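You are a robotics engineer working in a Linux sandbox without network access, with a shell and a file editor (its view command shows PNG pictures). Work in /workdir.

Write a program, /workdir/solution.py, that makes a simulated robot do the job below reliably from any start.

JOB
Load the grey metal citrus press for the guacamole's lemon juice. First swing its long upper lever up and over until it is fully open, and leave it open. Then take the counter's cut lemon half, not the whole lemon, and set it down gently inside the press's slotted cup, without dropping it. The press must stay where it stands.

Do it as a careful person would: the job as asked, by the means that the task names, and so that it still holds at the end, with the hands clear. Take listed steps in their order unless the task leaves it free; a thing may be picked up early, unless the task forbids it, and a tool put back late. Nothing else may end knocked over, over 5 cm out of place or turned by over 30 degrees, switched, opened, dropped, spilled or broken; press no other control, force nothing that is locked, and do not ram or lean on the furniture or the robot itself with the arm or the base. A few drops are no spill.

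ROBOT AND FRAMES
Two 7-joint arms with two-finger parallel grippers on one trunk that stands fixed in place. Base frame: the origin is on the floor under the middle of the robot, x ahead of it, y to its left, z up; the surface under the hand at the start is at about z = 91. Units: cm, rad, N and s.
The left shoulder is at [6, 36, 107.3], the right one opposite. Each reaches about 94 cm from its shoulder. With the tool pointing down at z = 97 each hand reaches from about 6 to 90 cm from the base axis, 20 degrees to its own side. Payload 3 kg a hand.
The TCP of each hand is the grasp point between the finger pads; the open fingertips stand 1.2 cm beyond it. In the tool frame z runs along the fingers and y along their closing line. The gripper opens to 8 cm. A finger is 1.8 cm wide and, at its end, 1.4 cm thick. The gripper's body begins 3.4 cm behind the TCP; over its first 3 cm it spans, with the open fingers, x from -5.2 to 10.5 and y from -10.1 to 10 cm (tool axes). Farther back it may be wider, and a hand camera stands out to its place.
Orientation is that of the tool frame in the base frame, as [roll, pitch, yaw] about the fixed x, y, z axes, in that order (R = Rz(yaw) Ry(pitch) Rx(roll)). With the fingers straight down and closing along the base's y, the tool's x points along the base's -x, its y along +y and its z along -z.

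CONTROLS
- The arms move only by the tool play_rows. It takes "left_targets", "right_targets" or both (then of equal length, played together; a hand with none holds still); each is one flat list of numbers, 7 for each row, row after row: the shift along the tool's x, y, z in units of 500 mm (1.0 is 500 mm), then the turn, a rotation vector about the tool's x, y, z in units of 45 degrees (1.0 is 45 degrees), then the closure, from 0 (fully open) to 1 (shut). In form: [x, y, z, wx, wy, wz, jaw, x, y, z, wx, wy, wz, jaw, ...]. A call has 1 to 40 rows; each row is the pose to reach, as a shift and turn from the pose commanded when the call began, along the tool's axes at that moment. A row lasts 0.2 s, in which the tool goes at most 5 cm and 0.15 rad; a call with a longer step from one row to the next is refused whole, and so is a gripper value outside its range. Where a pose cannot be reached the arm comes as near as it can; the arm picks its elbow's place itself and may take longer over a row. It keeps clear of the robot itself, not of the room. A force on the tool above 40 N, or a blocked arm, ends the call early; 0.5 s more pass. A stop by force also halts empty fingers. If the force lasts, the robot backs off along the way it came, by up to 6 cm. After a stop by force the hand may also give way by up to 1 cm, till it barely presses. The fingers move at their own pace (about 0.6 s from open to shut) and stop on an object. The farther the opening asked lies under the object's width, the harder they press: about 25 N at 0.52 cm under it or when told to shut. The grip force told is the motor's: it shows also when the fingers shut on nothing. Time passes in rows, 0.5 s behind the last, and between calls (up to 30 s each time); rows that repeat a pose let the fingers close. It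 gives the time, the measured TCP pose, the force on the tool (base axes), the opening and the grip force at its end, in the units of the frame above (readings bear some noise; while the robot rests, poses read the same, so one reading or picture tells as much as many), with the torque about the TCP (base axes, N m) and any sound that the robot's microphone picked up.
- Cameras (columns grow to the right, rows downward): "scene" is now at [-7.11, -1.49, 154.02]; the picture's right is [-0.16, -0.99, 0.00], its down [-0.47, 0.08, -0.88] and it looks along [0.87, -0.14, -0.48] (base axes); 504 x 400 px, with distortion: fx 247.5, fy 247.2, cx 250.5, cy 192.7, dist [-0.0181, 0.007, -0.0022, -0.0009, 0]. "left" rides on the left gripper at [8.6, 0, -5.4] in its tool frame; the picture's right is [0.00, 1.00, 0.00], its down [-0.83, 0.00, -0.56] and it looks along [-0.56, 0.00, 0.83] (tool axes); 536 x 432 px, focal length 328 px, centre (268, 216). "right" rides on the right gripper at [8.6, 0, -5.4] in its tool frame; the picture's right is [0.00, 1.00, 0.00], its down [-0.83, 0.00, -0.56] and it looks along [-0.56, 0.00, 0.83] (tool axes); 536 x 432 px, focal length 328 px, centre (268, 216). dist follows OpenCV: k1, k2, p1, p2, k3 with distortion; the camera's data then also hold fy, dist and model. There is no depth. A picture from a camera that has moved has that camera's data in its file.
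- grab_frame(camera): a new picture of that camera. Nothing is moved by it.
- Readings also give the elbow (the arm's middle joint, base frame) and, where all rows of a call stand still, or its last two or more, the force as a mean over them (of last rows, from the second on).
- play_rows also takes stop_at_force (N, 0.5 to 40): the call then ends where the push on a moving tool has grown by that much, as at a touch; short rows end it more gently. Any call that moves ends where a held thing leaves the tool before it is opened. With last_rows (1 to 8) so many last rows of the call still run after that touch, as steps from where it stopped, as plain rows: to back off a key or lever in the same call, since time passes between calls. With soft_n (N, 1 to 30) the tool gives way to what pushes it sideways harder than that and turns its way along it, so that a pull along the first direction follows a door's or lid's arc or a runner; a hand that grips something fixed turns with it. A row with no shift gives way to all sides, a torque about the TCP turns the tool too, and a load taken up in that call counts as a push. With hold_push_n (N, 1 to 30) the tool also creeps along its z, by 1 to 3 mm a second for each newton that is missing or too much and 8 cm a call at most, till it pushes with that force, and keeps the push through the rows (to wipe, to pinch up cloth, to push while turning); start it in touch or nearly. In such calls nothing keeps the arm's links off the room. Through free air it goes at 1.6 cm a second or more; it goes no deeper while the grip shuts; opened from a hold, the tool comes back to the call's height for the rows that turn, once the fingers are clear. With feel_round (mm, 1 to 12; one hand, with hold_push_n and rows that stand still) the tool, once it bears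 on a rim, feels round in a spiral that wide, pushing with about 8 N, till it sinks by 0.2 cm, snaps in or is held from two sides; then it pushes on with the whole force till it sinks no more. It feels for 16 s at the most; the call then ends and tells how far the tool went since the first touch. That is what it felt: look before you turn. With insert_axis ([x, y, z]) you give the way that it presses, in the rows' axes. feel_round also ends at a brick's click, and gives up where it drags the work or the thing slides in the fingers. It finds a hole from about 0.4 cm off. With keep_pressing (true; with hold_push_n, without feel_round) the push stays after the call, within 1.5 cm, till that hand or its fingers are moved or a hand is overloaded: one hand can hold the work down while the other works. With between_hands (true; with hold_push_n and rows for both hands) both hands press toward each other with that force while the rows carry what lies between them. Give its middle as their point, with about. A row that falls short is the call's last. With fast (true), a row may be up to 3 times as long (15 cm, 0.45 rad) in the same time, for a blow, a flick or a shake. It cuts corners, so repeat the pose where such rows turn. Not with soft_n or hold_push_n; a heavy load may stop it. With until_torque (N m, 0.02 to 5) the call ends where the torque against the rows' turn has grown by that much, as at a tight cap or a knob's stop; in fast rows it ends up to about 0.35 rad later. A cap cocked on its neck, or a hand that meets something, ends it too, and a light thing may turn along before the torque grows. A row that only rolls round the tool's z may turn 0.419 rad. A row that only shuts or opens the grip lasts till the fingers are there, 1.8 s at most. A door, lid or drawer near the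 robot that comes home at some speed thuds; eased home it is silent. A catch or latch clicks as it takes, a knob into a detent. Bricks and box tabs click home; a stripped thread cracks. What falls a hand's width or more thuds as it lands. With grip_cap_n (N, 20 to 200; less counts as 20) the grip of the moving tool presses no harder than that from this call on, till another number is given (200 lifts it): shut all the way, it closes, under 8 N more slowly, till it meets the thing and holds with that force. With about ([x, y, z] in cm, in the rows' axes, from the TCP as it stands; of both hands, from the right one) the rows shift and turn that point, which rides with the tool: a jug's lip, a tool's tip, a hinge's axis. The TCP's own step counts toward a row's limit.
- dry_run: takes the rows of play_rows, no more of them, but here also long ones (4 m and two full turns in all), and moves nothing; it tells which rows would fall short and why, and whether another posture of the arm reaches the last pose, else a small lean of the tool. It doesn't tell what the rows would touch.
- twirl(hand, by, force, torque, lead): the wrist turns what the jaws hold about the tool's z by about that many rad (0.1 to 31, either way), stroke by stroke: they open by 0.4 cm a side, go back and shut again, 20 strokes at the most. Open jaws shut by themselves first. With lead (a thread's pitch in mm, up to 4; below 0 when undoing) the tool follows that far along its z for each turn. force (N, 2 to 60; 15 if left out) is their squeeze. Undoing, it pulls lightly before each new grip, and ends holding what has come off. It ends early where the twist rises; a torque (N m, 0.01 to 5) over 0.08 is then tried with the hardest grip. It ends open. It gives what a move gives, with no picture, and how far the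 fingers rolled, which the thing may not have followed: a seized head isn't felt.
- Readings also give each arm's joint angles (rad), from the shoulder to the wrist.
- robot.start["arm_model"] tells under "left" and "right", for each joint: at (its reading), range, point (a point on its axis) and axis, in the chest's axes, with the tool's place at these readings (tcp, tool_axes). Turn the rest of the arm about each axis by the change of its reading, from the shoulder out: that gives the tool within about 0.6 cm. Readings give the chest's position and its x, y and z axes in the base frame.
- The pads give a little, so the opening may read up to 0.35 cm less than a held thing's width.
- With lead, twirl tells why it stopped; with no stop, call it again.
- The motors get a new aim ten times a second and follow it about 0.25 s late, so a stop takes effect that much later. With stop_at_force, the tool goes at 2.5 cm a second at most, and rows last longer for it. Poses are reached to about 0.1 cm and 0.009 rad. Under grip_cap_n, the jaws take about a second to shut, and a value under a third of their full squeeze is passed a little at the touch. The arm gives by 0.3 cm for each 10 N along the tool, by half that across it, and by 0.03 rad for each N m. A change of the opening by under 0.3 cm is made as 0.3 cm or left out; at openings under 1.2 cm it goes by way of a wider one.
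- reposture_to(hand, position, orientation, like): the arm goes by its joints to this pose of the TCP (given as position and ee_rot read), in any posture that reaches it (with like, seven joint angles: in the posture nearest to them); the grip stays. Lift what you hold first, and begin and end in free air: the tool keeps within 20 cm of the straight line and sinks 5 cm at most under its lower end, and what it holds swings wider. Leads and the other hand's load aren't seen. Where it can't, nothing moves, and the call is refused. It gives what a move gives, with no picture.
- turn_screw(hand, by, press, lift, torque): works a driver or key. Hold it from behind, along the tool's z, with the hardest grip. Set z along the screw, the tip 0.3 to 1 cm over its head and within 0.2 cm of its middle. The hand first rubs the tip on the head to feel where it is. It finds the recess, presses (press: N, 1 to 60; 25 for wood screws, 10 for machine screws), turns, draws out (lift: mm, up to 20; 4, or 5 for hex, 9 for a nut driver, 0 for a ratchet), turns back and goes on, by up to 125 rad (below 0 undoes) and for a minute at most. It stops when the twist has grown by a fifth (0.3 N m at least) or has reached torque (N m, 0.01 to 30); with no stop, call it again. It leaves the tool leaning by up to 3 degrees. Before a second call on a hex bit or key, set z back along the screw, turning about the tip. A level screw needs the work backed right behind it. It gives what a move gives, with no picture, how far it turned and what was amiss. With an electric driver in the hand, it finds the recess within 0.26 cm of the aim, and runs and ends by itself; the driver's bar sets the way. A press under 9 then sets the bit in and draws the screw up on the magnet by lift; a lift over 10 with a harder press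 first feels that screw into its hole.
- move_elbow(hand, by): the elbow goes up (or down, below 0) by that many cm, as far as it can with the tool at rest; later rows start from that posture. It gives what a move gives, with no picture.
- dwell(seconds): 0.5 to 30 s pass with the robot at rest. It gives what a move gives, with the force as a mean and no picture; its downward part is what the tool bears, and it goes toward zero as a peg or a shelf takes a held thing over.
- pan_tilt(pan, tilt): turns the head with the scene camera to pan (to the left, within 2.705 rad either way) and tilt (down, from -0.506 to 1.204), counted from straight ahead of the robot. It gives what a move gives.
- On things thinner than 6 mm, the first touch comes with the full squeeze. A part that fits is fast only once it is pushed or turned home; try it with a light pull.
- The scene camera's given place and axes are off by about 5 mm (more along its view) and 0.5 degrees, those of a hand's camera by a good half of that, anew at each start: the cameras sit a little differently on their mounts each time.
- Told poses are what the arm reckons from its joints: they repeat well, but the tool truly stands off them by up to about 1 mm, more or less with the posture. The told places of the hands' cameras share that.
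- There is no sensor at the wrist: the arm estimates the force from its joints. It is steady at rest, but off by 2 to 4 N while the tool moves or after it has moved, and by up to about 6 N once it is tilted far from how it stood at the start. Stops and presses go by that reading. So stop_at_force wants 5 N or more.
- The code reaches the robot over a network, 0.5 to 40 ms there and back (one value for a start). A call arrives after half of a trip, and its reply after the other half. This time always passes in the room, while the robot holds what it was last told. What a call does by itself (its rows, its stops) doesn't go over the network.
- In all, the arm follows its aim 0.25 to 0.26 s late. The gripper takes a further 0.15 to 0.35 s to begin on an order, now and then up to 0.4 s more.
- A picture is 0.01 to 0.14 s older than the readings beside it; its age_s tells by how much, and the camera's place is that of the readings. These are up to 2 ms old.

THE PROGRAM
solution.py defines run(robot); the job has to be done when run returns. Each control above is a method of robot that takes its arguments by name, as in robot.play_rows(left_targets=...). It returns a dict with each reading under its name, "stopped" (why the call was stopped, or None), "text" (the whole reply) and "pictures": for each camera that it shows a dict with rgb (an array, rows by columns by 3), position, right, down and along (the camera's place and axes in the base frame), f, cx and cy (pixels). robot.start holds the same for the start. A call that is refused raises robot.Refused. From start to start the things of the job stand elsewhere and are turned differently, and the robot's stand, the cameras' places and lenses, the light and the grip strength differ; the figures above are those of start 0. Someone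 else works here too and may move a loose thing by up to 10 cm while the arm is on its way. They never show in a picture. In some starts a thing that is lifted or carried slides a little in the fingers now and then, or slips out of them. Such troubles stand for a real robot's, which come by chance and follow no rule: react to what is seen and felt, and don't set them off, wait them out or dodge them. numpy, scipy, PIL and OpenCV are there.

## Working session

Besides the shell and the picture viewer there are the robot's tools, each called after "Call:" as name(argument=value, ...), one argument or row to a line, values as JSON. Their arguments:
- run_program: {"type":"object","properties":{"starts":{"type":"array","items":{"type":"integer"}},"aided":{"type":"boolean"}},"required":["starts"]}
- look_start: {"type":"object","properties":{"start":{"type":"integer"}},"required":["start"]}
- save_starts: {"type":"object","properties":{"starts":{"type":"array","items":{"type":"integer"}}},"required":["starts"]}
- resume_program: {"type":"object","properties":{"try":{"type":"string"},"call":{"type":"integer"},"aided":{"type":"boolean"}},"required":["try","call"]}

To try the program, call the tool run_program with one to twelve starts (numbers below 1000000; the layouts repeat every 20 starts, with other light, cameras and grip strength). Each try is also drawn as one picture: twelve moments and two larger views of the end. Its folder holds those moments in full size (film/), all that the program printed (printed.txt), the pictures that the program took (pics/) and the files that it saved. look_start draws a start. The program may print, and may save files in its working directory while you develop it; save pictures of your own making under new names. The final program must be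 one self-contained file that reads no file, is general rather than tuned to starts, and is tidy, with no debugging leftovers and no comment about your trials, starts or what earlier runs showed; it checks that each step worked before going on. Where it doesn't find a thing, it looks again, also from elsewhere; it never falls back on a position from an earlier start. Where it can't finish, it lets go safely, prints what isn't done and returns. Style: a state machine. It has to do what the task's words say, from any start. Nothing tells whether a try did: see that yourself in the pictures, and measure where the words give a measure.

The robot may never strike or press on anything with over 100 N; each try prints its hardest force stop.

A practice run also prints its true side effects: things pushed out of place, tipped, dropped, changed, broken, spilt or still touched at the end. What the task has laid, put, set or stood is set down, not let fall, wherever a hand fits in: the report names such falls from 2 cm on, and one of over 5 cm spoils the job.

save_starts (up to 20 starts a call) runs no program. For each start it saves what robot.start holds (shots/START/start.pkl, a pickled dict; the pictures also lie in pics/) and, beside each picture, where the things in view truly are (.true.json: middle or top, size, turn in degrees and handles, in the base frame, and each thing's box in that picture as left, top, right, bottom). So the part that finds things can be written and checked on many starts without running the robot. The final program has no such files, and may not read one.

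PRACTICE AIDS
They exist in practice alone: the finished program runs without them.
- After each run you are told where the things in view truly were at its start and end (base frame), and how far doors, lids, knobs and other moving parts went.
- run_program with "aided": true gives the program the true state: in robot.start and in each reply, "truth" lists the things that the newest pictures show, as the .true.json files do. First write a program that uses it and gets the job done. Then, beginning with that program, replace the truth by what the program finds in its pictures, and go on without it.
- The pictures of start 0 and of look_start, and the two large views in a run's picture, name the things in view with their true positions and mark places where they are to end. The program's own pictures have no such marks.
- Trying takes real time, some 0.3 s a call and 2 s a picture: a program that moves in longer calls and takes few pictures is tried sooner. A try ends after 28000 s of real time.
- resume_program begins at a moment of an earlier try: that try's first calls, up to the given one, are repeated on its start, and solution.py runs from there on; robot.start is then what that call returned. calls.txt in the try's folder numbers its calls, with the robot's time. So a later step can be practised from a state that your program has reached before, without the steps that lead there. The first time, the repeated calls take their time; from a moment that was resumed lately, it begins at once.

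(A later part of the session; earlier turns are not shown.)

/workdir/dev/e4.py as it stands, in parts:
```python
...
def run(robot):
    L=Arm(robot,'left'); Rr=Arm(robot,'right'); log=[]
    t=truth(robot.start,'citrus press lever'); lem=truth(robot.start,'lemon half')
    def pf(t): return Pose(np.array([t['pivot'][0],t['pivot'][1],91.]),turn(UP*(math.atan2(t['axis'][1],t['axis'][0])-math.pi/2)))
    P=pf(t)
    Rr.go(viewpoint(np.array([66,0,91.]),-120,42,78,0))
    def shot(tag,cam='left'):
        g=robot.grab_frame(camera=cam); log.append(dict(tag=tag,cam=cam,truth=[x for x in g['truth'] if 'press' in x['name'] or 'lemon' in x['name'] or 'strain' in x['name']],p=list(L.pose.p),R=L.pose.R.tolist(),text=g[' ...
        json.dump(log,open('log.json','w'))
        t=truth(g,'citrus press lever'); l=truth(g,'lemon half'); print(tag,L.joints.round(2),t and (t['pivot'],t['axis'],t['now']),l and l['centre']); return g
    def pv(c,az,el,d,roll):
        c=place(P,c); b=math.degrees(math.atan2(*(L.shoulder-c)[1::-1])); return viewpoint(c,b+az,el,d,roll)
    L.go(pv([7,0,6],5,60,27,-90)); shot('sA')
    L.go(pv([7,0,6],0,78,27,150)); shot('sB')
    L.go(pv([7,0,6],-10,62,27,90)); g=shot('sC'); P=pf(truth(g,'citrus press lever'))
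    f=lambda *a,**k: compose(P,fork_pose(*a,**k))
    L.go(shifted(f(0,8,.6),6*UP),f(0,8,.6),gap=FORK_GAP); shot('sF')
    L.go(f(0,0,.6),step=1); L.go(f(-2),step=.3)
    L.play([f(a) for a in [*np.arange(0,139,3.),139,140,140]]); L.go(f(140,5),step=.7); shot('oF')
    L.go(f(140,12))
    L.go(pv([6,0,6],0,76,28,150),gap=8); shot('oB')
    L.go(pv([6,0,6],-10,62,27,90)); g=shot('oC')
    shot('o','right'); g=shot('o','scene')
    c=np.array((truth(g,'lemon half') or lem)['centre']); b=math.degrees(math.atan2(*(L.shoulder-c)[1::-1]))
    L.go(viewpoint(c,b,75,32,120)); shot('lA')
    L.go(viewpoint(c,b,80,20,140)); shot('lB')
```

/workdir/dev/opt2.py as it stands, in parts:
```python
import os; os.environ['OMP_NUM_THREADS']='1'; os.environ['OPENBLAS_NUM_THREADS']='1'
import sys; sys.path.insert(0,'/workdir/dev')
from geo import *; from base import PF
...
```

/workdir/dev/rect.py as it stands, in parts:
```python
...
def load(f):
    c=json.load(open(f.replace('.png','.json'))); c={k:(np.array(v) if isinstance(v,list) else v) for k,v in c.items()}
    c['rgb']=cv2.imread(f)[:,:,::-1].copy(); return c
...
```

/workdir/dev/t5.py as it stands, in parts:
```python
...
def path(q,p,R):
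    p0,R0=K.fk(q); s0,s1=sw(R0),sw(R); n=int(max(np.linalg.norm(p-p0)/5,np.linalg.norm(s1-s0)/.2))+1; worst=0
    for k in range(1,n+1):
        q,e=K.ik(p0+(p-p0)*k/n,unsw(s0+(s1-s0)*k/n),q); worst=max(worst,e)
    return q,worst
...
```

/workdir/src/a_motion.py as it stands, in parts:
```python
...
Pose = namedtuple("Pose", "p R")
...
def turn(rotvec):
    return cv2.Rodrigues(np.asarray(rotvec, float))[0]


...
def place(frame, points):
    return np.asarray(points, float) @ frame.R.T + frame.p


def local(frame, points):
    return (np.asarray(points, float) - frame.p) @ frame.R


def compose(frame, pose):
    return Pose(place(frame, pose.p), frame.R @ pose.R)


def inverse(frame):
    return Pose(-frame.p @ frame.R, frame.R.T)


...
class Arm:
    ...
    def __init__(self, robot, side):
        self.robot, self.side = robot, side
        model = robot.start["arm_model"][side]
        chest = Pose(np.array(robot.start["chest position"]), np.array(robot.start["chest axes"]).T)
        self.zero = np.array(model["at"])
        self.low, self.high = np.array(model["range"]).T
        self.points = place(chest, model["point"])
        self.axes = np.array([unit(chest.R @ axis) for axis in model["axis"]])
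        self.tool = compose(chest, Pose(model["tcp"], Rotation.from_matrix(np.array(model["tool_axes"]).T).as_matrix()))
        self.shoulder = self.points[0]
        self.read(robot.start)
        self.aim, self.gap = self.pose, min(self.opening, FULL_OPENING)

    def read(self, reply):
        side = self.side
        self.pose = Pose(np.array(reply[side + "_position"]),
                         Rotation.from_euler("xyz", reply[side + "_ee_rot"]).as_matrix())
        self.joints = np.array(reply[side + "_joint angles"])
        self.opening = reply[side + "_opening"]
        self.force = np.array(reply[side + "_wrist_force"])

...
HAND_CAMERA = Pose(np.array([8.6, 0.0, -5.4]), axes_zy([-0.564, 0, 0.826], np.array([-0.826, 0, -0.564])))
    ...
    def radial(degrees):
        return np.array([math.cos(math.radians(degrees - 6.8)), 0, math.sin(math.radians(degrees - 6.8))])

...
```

View /tmp/m.png

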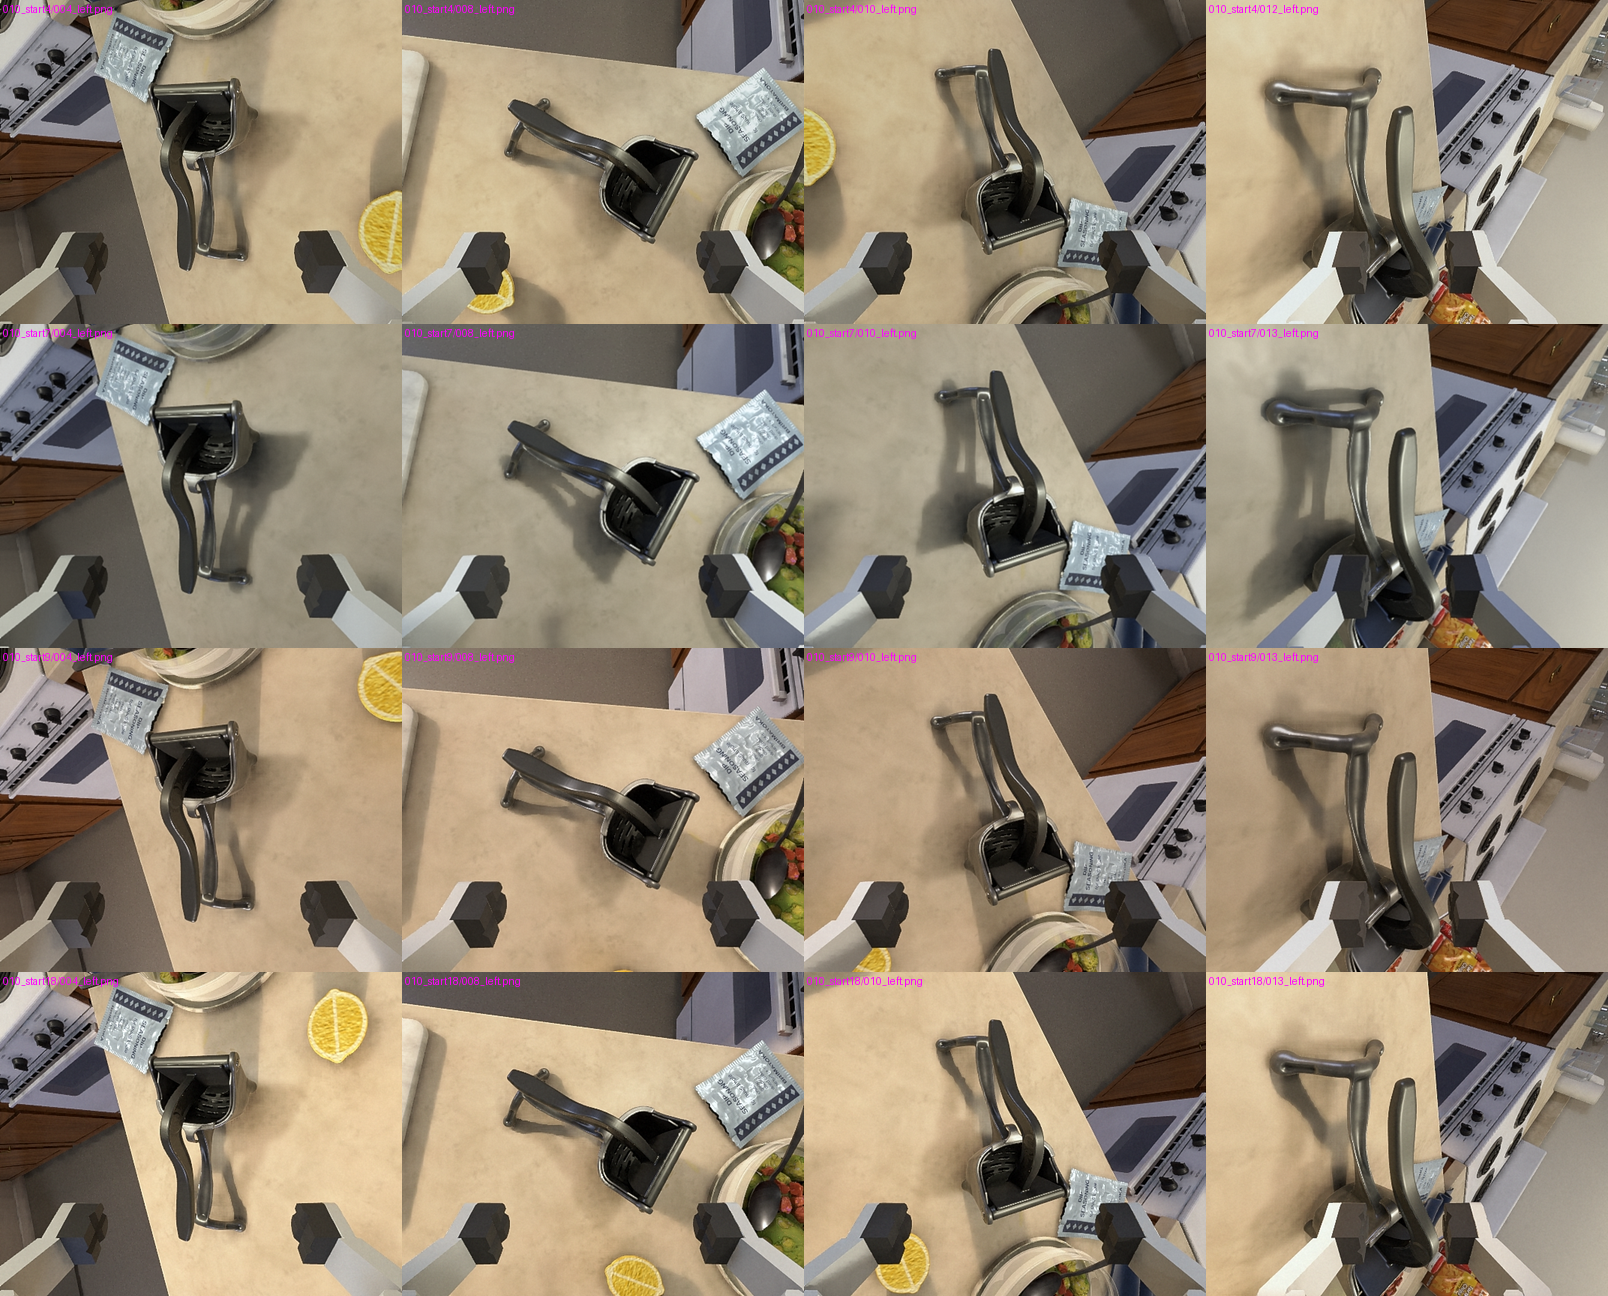

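View /tmp/m2.png

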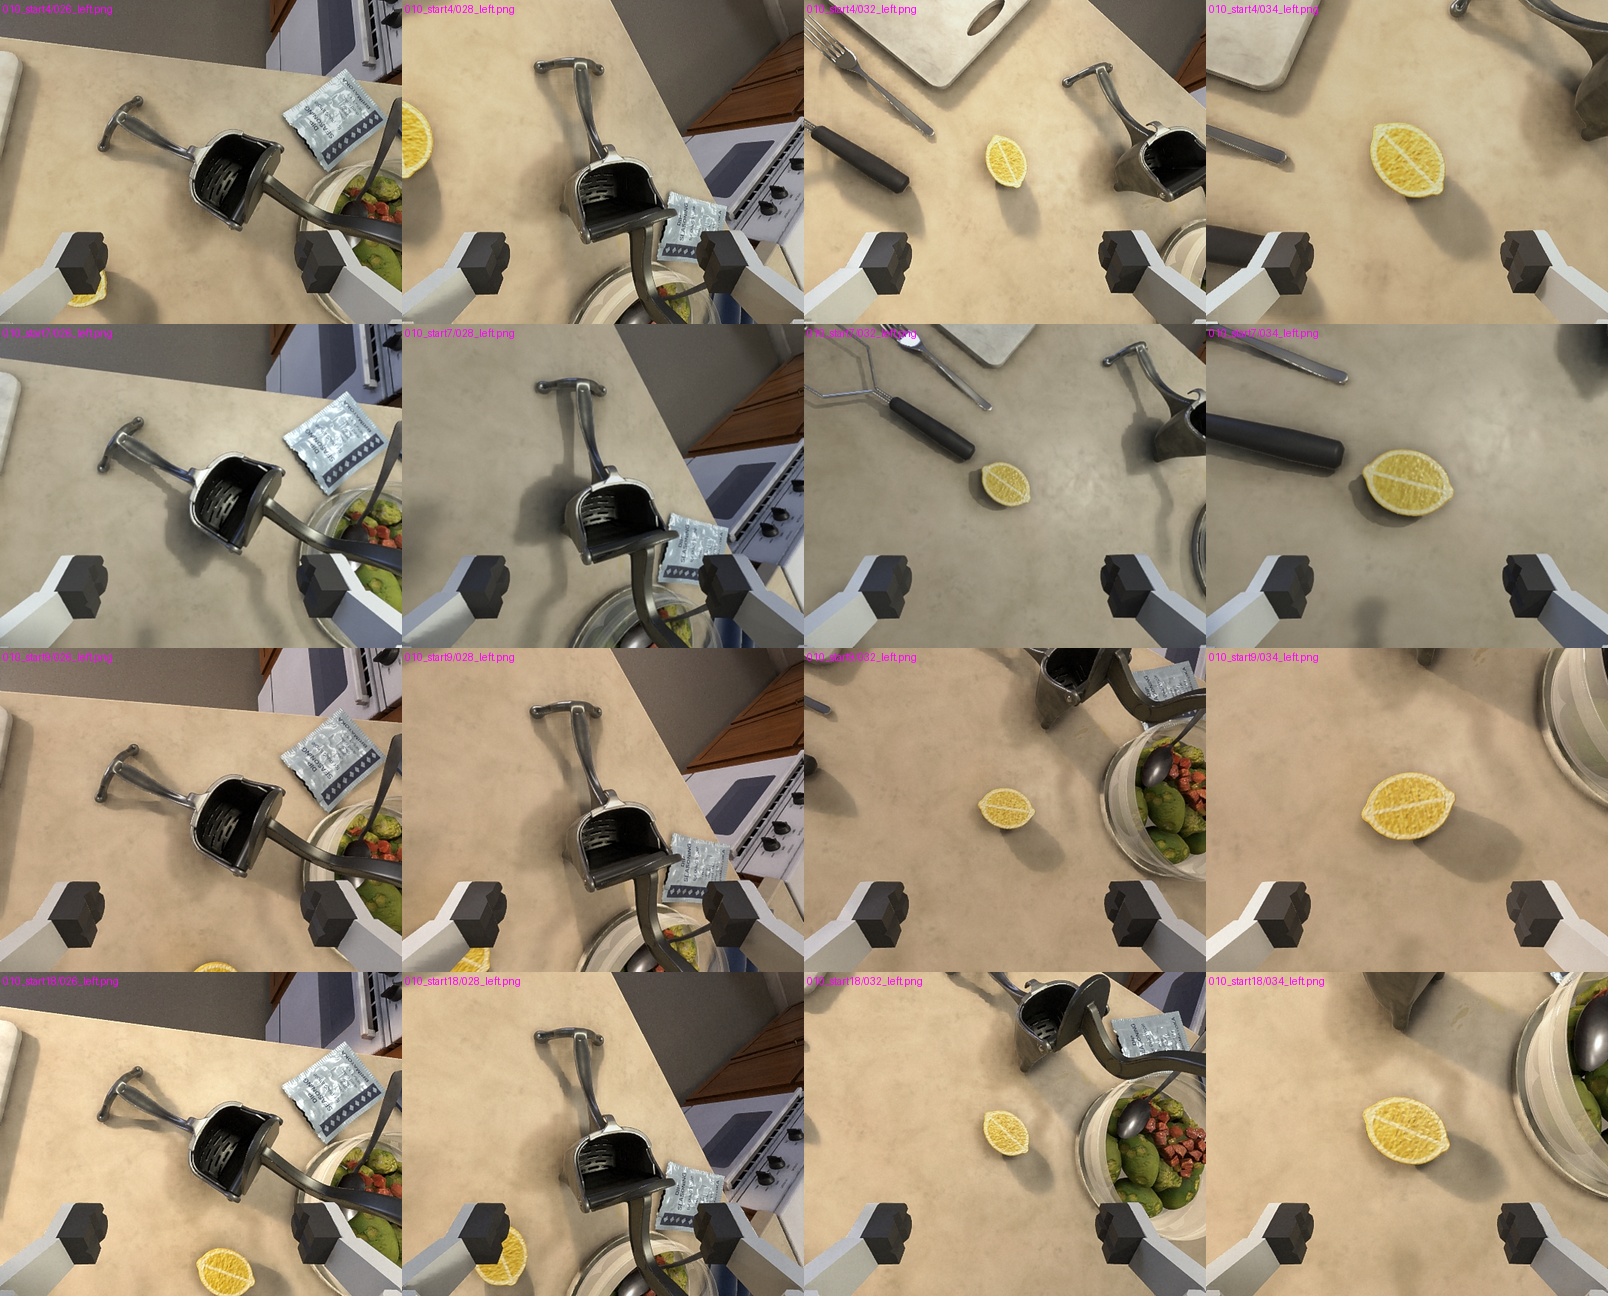

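```bash
cd /workdir && cat > src/b_camera.py <<'E'
# ---------------------------------------------------------------- cameras and outlines

class Mount:
    """How far a camera sits off its told place (shift, then turn), and how well that is known."""

    def __init__(self, scale):
        self.error = np.zeros(6)
        self.certainty = np.diag((scale * np.array([0.25, 0.25, 0.4, 0.005, 0.005, 0.005])) ** -2)


class Picture:
    def __init__(self, data, mount, gap=None):
        self.rgb = np.asarray(data["rgb"], np.float32)
        self.told = Pose(np.array(data["position"]), np.column_stack([data["right"], data["down"], data["along"]]))
        self.focal = np.array([data["f"], data.get("fy", data["f"])])
        self.centre = np.array([data["cx"], data["cy"]]) - 0.5
        self.radial = data.get("dist", [0, 0])[:2]
        self.mount = mount
        red, green, blue = np.log(cv2.GaussianBlur(self.rgb, (0, 0), 0.8) + 12).transpose(2, 0, 1)
        self.dark = -(red + 2 * green + blue) / 4
        self.yellow = (red + green) / 2 - blue
        self.redness = red - green
        self.clear = np.ones(self.dark.shape, np.uint8)
        if gap is not None:
            self.mask_fingers(gap)

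    def mask_fingers(self, gap):
        tool = compose(self.told, inverse(HAND_CAMERA))
        for side in (-1, 1):
            for slices in (((1.3, 0.9, 0, 1.3), (-0.6, 1.0, 0, 1.9)), ((0.3, 1.0, 0.7, 1.6), (-3.4, 1.2, 0.7, 2.9))):
                corners = [(x, side * (gap / 2 + y), z) for z, half, *ys in slices for x in (-half, half) for y in ys]
                hull = cv2.convexHull(self.project(place(tool, corners)).astype(np.int32))
                cv2.fillConvexPoly(self.clear, hull, 0)
        self.clear = cv2.erode(self.clear, np.ones((15, 15), np.uint8))

    def camera(self, extra=0.0):
        error = self.mount.error + extra
        return compose(self.told, Pose(error[:3], turn(error[3:])))

    def project(self, points, extra=0.0):
        seen = local(self.camera(extra), points)
        flat = np.clip(seen[..., :2] / np.maximum(seen[..., 2:], 0.5), -3, 3)
        r2 = np.minimum((flat ** 2).sum(-1, keepdims=True), 2)
        return flat * (1 + self.radial[0] * r2 + self.radial[1] * r2 ** 2) * self.focal + self.centre

    def on_plane(self, pixels, height):
        """Where the rays of these pixels meet a level plane."""
        camera = self.camera()
        flat = (np.asarray(pixels, float) - self.centre) / self.focal
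        rays = np.concatenate([flat, np.ones_like(flat[..., :1])], -1) @ camera.R.T
        return camera.p + rays * (height - camera.p[2]) / np.minimum(rays[..., 2:], -1e-3)

    def sees(self, pixels):
        return sample(self.clear, pixels) > 0


def sample(image, pixels, outside=0.0):
    grid = np.asarray(pixels, np.float32)
    grid = grid.reshape(-1, grid.shape[-2], 2)
    values = cv2.remap(image, grid, None, cv2.INTER_LINEAR, borderValue=outside)
    return values.reshape(pixels.shape[:-1] + image.shape[2:])


class Shape:
    """A union of convex pieces, each the hull of some balls; centres(state) places the balls."""

    def __init__(self, centres, radii, pieces):
        self.centres, self.radii, self.pieces = centres, np.asarray(radii, float), pieces

    def hulls(self, state, picture):
        """Points round each ball as the camera sees it, and which of them outline each piece."""
        centres, camera = self.centres(state), picture.camera()
        rays = centres - camera.p
        across = np.cross(rays, camera.R[:, 0])
        across /= np.linalg.norm(across, axis=1, keepdims=True)
        along = np.cross(rays, across) / np.linalg.norm(rays, axis=1, keepdims=True)
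        angles = np.arange(RING)[:, None] * math.tau / RING
        ways = (across[:, None] * np.cos(angles) + along[:, None] * np.sin(angles)).reshape(-1, 3)
        pixels = picture.project(centres.repeat(RING, 0) + ways * self.radii.repeat(RING)[:, None]).astype(np.float32)
        hulls = []
        for piece in self.pieces:
            members = (np.array(piece)[:, None] * RING + np.arange(RING)).ravel()
            hulls.append(members[cv2.convexHull(pixels[members], returnPoints=False).ravel()])
        return pixels, ways, hulls

    def mask(self, state, picture):
        pixels, _, hulls = self.hulls(state, picture)
        mask = np.zeros(picture.clear.shape, np.uint8)
        for hull in hulls:
            cv2.fillConvexPoly(mask, np.round(pixels[hull] * 8).astype(np.int32), 1, shift=3)
        return mask

    def outline(self, state, picture, spacing=3.0):
        """Points on the visible outline: a function that places them, and their outward normals."""
        pixels, ways, hulls = self.hulls(state, picture)
        ends, shares = [], []
        for hull in hulls:
            sides = np.column_stack([hull, np.roll(hull, -1)])
            run = np.r_[0, np.cumsum(np.linalg.norm(pixels[sides[:, 1]] - pixels[sides[:, 0]], axis=1))]
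            side, share = np.divmod(np.interp(np.arange(0.1, run[-1], spacing), run, np.arange(len(run))), 1)
            ends.append(sides[side.astype(int) % len(sides)])
            shares.append(share)
        ends, shares = np.vstack(ends), np.concatenate(shares)
        blend = np.column_stack([1 - shares, shares])[..., None]
        tangents = pixels[ends[:, 1]] - pixels[ends[:, 0]]
        normals = tangents[:, ::-1] * [1, -1] / (np.linalg.norm(tangents, axis=1, keepdims=True) + 1e-9)
        spots, filled = (pixels[ends] * blend).sum(1), self.mask(state, picture)
        keep = picture.sees(spots) & (sample(filled, spots + 2 * normals) + sample(filled, spots + 4 * normals) == 0)
        ends, blend = ends[keep], blend[keep]

        def points(state):
            balls = ends // RING
            return ((self.centres(state)[balls] + ways[ends] * self.radii[balls][..., None]) * blend).sum(1)

        return points, normals[keep]


RING = 12


def find_edges(image, pixels, normals, reach):
    """How far along each normal the image falls off most clearly, and how clearly (0 to 1)."""
    steps = np.arange(-reach - 1, reach + 1.1, 0.5)
    profiles = sample(image, pixels[:, None] + normals[:, None] * steps[:, None], np.nan)
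    fall, steps = np.nan_to_num(profiles[:, :-4] - profiles[:, 4:]), steps[2:-2]
    score = np.tanh(fall / 0.5) * np.exp(-0.5 * (steps / reach) ** 2)
    best, rows = np.clip(score.argmax(1), 1, len(steps) - 2), np.arange(len(pixels))
    before, peak, after = (fall[rows, best + k] for k in (-1, 0, 1))
    between = np.clip((after - before) / np.maximum(4 * peak - 2 * before - 2 * after, 1e-6), -1, 1)
    return steps[best] + 0.5 * between, np.clip((peak - 0.04) / 0.16, 0, 1)


def fit(shape, state, spread, pictures, channel, reaches, calibrate=False):
    """Move the shape until its outline lies on the pictures' edges.

    spread tells how far each number of the state may be off. With calibrate, the mount of the
    pictures' camera is fitted too. Gives the state and the share of the outline that found an edge.
    """
    start, state, count = np.array(state, float), np.array(state, float), len(state)
    mount = pictures[0].mount
    mount_start, nudges = mount.error.copy(), 1e-3 * np.eye(count + 6)
    for reach in reaches:
        H, pull = np.zeros((count + 6, count + 6)), np.zeros(count + 6)
        H[:count, :count], H[count:, count:] = np.diag(np.array(spread, float) ** -2), mount.certainty
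        pull -= H @ np.r_[state - start, mount.error - mount_start]
        matched = []
        for picture in pictures:
            points, normals = shape.outline(state, picture)
            if len(normals) < 10:
                continue
            pixels = picture.project(points(state))
            offsets, clarity = find_edges(getattr(picture, channel), pixels, normals, reach)
            J = np.column_stack([((picture.project(points(state + nudge[:count]), nudge[count:]) - pixels) * normals).sum(1)
                                 for nudge in nudges]) / 1e-3
            weights = 0.05 * clarity / (1 + (offsets / (0.4 * reach)) ** 2)
            H += J.T @ (J * weights[:, None])
            pull += J.T @ (weights * offsets)
            matched += list(clarity * (np.abs(offsets) < 2))
        free = count + 6 if calibrate else count
        change = np.linalg.solve(H[:free, :free], pull[:free])
        state += change[:count]
        if calibrate:
            mount.error = mount.error + change[count:]
    if calibrate:
        mount.certainty = np.linalg.inv(np.linalg.inv(H)[count:, count:])
    return state, float(np.mean(matched)) if matched else 0.0


E
cat > dev/model0.py <<'E'
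# part: (name, moves_with_lever, span, stations)
PARTS=[
('cup',0,1,[[(0.1,4.2,8.0,.4),(3.4,4.25,7.7,.4),(5.0,3.6,7.7,.4),(5.9,2.3,7.7,.4),(6.2,0.6,7.7,.4)],
            [(0.4,3.1,2.0,.4),(3.2,3.0,2.0,.4),(4.6,2.0,2.2,.4),(5.1,0.6,2.4,.4)]]),
('cheek',0,0,[[(0,4.65,9.2,.5)],[(0.3,4.2,7.0,.4),(2.4,4.3,7.7,.4)],[(0.4,3.3,2.0,.4),(2.0,3.2,2.0,.4)],[(-0.1,3.3,0.45,.45)]]),
('hinge',0,1,[[(0,4.3,9.2,.55)],[(0.3,4.0,8.0,.4)]]),
('tab',0,1,[[(6.2,.3,8.1,.25)],[(7.6,.3,8.0,.25)]]),
('handle',0,1,[[(5.8,.2,6.2,.4),(5.2,.2,3.2,.4)],[(7,.15,5.3,.4),(7,.15,3.5,.4)],[(9,.15,4.0,.4),(9,.15,3.3,.4)],[(12,.2,3.0,.65)],[(15,.25,3.0,.7)],[(17.3,.15,3.0,.65)]]),
('leg',0,0,[[(17.5,0,3.0,.6)],[(17.9,2.0,2.3,.5)],[(18.1,3.3,1.2,.45)],[(18.3,4.1,.55,.55)]]),
('plate',1,1,[[(0.2,3.8,8.4,.35),(1.0,3.6,6.3,.35)],[(1.6,2.3,4.7,.35),(1.9,.8,4.0,.35)]]),
('lever',1,1,[[(1.1,.25,8.6,.35),(1.8,.25,7.2,.35)],[(3,.25,10.7,.35),(3.4,.25,9.7,.35)],[(4.6,.25,11.8,.35),(4.8,.25,10.5,.35)],[(6.2,.25,12.15,.35),(6.1,.25,10.75,.35)],[(7.9,.25,11.3,.35),(7.4,.25,10.3,.35)],[(10,.25,9.0,.35),(9.6,.25,8.6,.35)],[(12,.3,7.85,.55)],[(14.5,.45,7.45,.55)],[(16.8,.4,7.2,.5)],[(18.4,.2,7.0,.35)]]),
]
E
cat > dev/data.py <<'E'
import os; os.environ['OMP_NUM_THREADS']='1'
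import sys,json,glob,math,pickle,numpy as np,cv2
sys.path.insert(0,'/workdir/dev')
import types
def lib(*names):
    m=types.ModuleType('S'); exec(''.join(open(f).read() for f in sorted(glob.glob('/workdir/src/*.py')) if os.path.basename(f)[0] in ''.join(names)),m.__dict__); return m
def raw(f):
    c=json.load(open(f.replace('.png','.json'))); c['rgb']=cv2.imread(f)[:,:,::-1].copy(); return c
def tpose(t): return [t['pivot'][0],t['pivot'][1],91.,math.atan2(t['axis'][1],t['axis'][0])-math.pi/2,math.radians(143-t['now'])]
def shots(d):
    log=json.load(open(d+'/log.json')); fs=sorted(glob.glob(d+'/pics/*.png'))[3:]
    for l,f in zip(log,fs): l['file']=f; l['T']={t['name']:t for t in l['truth']}
    return log
def draw(S,shape,x,p,z=2,channel='dark',crop=True,reach=4):
    pts,n=shape.outline(np.array(x,float),p,2.0); px=p.project(pts(np.array(x,float)))
    im=cv2.resize((255*(p.rgb/255)**.75).astype(np.uint8),None,fx=z,fy=z,interpolation=cv2.INTER_CUBIC)[:,:,::-1].copy()
    for q in px: cv2.circle(im,tuple(int(v) for v in np.round((q+.5)*z-.5)),1,(0,255,0) if channel=='dark' else (255,0,0),-1)
    if crop and len(px):
        a=np.maximum((px.min(0)-12)*z,0).astype(int); b=((px.max(0)+12)*z).astype(int); im=im[a[1]:b[1],a[0]:b[0]]
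    return im
def sheet(ims,out,W=1700):
    rows=[[]];w=0
    for im in ims:
        if w+im.shape[1]>W and rows[-1]: rows.append([]);w=0
        rows[-1].append(im);w+=im.shape[1]
    M=np.zeros((sum(max(i.shape[0] for i in r) for r in rows),max(sum(i.shape[1] for i in r) for r in rows),3),np.uint8);y=0
    for r in rows:
        x=0
        for i in r: M[y:y+i.shape[0],x:x+i.shape[1]]=i;x+=i.shape[1]
        y+=max(i.shape[0] for i in r)
    cv2.imwrite(out,M)
E
cat > dev/bundle.py <<'E'
from data import *
S=lib('ab')
import importlib
PARTS=importlib.import_module(sys.argv[1]).PARTS
B=[];mv=[];pieces=[]
for name,m,span,st in PARTS:
    idx=[]
    for s in st: idx.append(list(range(len(B),len(B)+len(s)))); B+=s; mv+=[m]*len(s)
    for a,b in zip(idx,idx[1:]): pieces.append((a+b,span))
B=np.array(B,float); B0=B.copy(); N=len(B); mv=np.array(mv*2,bool)
P=[]
for p,span in pieces:
    q=[i+N for i in p]; P+=[p+q] if span else [p,q]
def centres(x):
    C=np.vstack([B[:,:3],B[:,:3]*[1,-1,1]]); h=np.array([0,0,9.2])
    C[mv]=(C[mv]-h)@S.turn([0,-x[4],0]).T+h
    return C@S.turn([0,0,x[3]]).T+x[:3]
shape=S.Shape(centres,np.tile(B[:,3],2),P)
mounts={}; groups=[]
def add(st,x,files):
    m=mounts.setdefault(st,S.Mount(1)); groups.append(dict(st=st,x0=np.array(x),x=np.array(x),pics=[S.Picture(raw(f),m,g) for f,g in files],files=files))
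for d in sorted(glob.glob('/workdir/runs/01[01]_*')):
    st=d.split('start')[1]; L={l['tag']:l for l in shots(d) if l['cam']=='left'}
    add(st,tpose(L['sA']['T']['citrus press lever']),[(L[t]['file'],3.2 if t=='sF' else 8) for t in('sA','sB','sC','sF')])
    add(st,tpose(L['oB']['T']['citrus press lever']),[(L[t]['file'],8) for t in('oB','oC','lA')])
add('0',[80,-6.2,91,math.radians(63),0],[(f,8) for f in sorted(glob.glob('/workdir/runs/003_start0/pics/*left.png'))[1:]])
add('0',[79.95,-6.28,91,math.radians(60),math.radians(143)],[(f,8) for f in sorted(glob.glob('/workdir/runs/005_start0/pics/0[56]*left.png'))])
keys=list(mounts); nb=4*N; n=nb+5*len(groups)+6*len(keys)
for it,reach in enumerate([12,10,8,8,6,6,6,5,5,4,4,4,3,3,3,3]):
    H=np.zeros((n,n)); g=np.zeros(n); res=[]
    def prior(i,d,s): H[i,i]+=s**-2.; g[i]-=d/s**2
    for i in range(nb): prior(i,(B-B0).ravel()[i],(.25 if i%4<3 else .08)*(1 if it>2 else .01)); H[i,i]+=100
    for k,key in enumerate(keys):
        for j in range(6): prior(nb+5*len(groups)+6*k+j,mounts[key].error[j],[.25,.25,.4,.005,.005,.005][j])
    for gi,G in enumerate(groups):
        for j in range(5): prior(nb+5*gi+j,(G['x']-G['x0'])[j],[.04,.04,.02,.006,.003][j])
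        ix=np.r_[np.arange(nb),nb+5*gi+np.arange(5),nb+5*len(groups)+6*keys.index(G['st'])+np.arange(6)]
        for p in G['pics']:
            x=G['x']; pts,nr=shape.outline(x,p)
            if len(nr)<10: continue
            px=p.project(pts(x)); off,cl=S.find_edges(p.dark,px,nr,reach); J=[]
            f=lambda xx=x,e=0.: ((p.project(pts(xx),e)-px)*nr).sum(1)/1e-3
            for i in range(nb):
                if it<=2: J.append(0*off); continue
                B.ravel()[i]+=1e-3; shape.radii=np.tile(B[:,3],2); J.append(f()); B.ravel()[i]-=1e-3
            shape.radii=np.tile(B[:,3],2)
            J+=[f(x+e) for e in 1e-3*np.eye(5)]+[f(x,e) for e in 1e-3*np.eye(6)]
            J=np.array(J).T; w=.3*cl/(1+(off/(.4*reach))**2)
            H[np.ix_(ix,ix)]+=J.T@(J*w[:,None]); g[ix]+=J.T@(w*off); res+=list(off[cl>.8])
    d=np.linalg.solve(H,g); B+=d[:nb].reshape(-1,4); B[:,3]=np.maximum(B[:,3],.1); B[:,1]=np.abs(B[:,1]); shape.radii=np.tile(B[:,3],2)
    for gi,G in enumerate(groups): G['x']=G['x']+d[nb+5*gi:nb+5*gi+5]
    for k,key in enumerate(keys): mounts[key].error=mounts[key].error+d[nb+5*len(groups)+6*k:][:6]
    print(it,reach,len(res),np.median(np.abs(res)).round(2),np.mean(res).round(2),np.abs(d[:nb]).max().round(2),flush=True)
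for k in keys: print(k,mounts[k].error[:3].round(2),np.degrees(mounts[k].error[3:]).round(2))
for G in groups: d=G['x']-G['x0']; print(G['st'],d[:3].round(2),np.degrees(d[3:]).round(2))
i=0;out='PARTS=[\n'
for name,m,span,st in PARTS:
    new=[]
    for s in st: new.append([tuple(float(v) for v in b.round(2)) for b in B[i:i+len(s)]]); i+=len(s)
    out+=repr((name,m,span,new))+',\n'
open('/workdir/dev/'+sys.argv[2]+'.py','w').write(out+']\n')
pickle.dump(({k:m.error for k,m in mounts.items()},[(G['st'],G['x'],G['files']) for G in groups]),open('/workdir/dev/bundle.pkl','wb'))
sheet([draw(S,shape,G['x'],p) for G in groups[2:4] for p in G['pics']],'/tmp/m.png')
sheet([draw(S,shape,G['x'],p,1.5) for G in groups[-2:] for p in G['pics'][1::2]],'/tmp/m2.png')
E
cd dev; time python3 bundle.py model0 model1; cat model1.py
```

```text
0 12 25769 2.96 -0.77 0.0
1 10 25508 2.38 -0.64 0.0
2 8 25020 2.05 -0.55 0.0
3 8 24995 2.0 -0.58 0.43
4 6 25301 0.95 -0.12 0.25
5 6 25637 0.85 -0.1 0.18
6 6 25733 0.8 -0.09 0.16
7 5 25526 0.75 -0.04 0.23
8 5 25521 0.72 -0.02 0.37
9 4 25098 0.67 -0.03 0.26
10 4 24951 0.62 -0.04 0.11
11 4 25062 0.58 -0.05 0.09
12 3 24650 0.53 -0.05 0.06
13 3 24676 0.51 -0.05 0.04
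14 3 24640 0.5 -0.05 0.04
15 3 24675 0.5 -0.06 0.04
0 [ 0.04 -0.08  0.5 ] [ 0.05  0.26 -0.13]
12 [-0.18 -0.02 -0.53] [-0.29  0.04 -0.22]
18 [ 0.1  -0.02  0.04] [-0.03  0.07 -0.08]
4 [0.03 0.04 0.2 ] [ 0.19 -0.    0.38]
7 [-0.01  0.09  0.4 ] [ 0.06 -0.1   0.28]
9 [0.04 0.07 0.71] [ 0.03 -0.1   0.29]
0 [ 0.05 -0.03 -0.04] [-0.12 -0.05]
0 [ 0.06  0.01 -0.  ] [-0.4  -0.05]
12 [ 0.   -0.07  0.04] [-0.31  0.07]
12 [ 0.02 -0.06  0.01] [-0.31 -0.04]
18 [ 0.02 -0.01  0.01] [-0.05 -0.02]
18 [ 0.02  0.   -0.01] [-0.22  0.02]
4 [-0.02 -0.    0.01] [-0.2  -0.04]
4 [ 0.02 -0.   -0.01] [-0.12 -0.06]
7 [ 0.   -0.05 -0.01] [-0.12 -0.03]
7 [ 0.03 -0.02 -0.  ] [-0.32 -0.  ]
9 [ 0.   -0.01  0.03] [-0.25  0.  ]
9 [ 0.02 -0.05 -0.  ] [-0.47 -0.02]
0 [ 0.05 -0.03 -0.03] [0.06 0.08]
0 [ 0.04 -0.05  0.  ] [-0.14  0.14]
PARTS=[
('cup', 0, 1, [[(-0.09, 4.14, 7.52, 0.33), (4.0, 3.9, 7.62, 0.43), (4.63, 3.38, 8.09, 0.32), (5.27, 2.36, 8.07, 0.29), (5.61, 0.45, 7.86, 0.32)], [(0.66, 3.03, 1.27, 0.42), (3.33, 2.81, 1.53, 0.41), (4.03, 3.04, 2.64, 0.39), (4.49, 0.39, 2.39, 0.33)]]),
('cheek', 0, 0, [[(-0.39, 4.58, 9.48, 0.4)], [(0.05, 4.01, 6.88, 0.4), (2.45, 3.74, 8.05, 0.46)], [(0.52, 3.29, 2.55, 0.37), (2.08, 2.89, 1.7, 0.38)], [(0.71, 3.32, 0.22, 0.58)]]),
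('hinge', 0, 1, [[(0.0, 4.44, 9.25, 0.61)], [(0.37, 4.07, 7.98, 0.41)]]),
('tab', 0, 1, [[(6.39, 0.54, 8.33, 0.2)], [(7.72, 0.32, 7.46, 0.18)]]),
('handle', 0, 1, [[(5.99, 0.51, 6.31, 0.43), (5.07, 0.2, 3.12, 0.4)], [(7.19, 0.25, 5.29, 0.37), (7.01, 0.02, 3.54, 0.33)], [(9.35, 0.17, 4.04, 0.3), (9.41, 0.02, 3.38, 0.33)], [(11.92, 0.05, 3.1, 0.57)], [(15.1, 0.18, 2.91, 0.66)], [(17.43, 0.01, 2.96, 0.6)]]),
('leg', 0, 0, [[(17.95, 0.11, 3.06, 0.55)], [(18.09, 1.81, 2.27, 0.51)], [(18.14, 3.52, 1.29, 0.2)], [(18.18, 4.14, 0.14, 0.68)]]),
('plate', 1, 1, [[(0.56, 3.6, 9.73, 0.27), (1.39, 2.99, 6.24, 0.27)], [(1.72, 2.13, 4.89, 0.31), (1.87, 0.79, 4.04, 0.4)]]),
('lever', 1, 1, [[(1.29, 0.16, 8.7, 0.32), (2.37, 0.19, 6.89, 0.28)], [(3.36, 0.21, 10.76, 0.3), (3.92, 0.18, 9.12, 0.35)], [(5.02, 0.31, 11.86, 0.23), (4.92, 0.33, 10.07, 0.3)], [(6.51, 0.4, 12.24, 0.16), (6.46, 0.27, 10.67, 0.32)], [(7.95, 0.32, 11.71, 0.22), (7.47, 0.21, 10.22, 0.3)], [(10.21, 0.42, 9.31, 0.24), (9.76, 0.45, 8.4, 0.22)], [(11.96, 0.22, 7.91, 0.67)], [(14.54, 0.5, 7.45, 0.58)], [(16.82, 0.47, 7.11, 0.59)], [(18.35, 0.31, 6.97, 0.42)]]),
]
real	0m45.421s
user	0m44.694s
sys	0m0.468s
```

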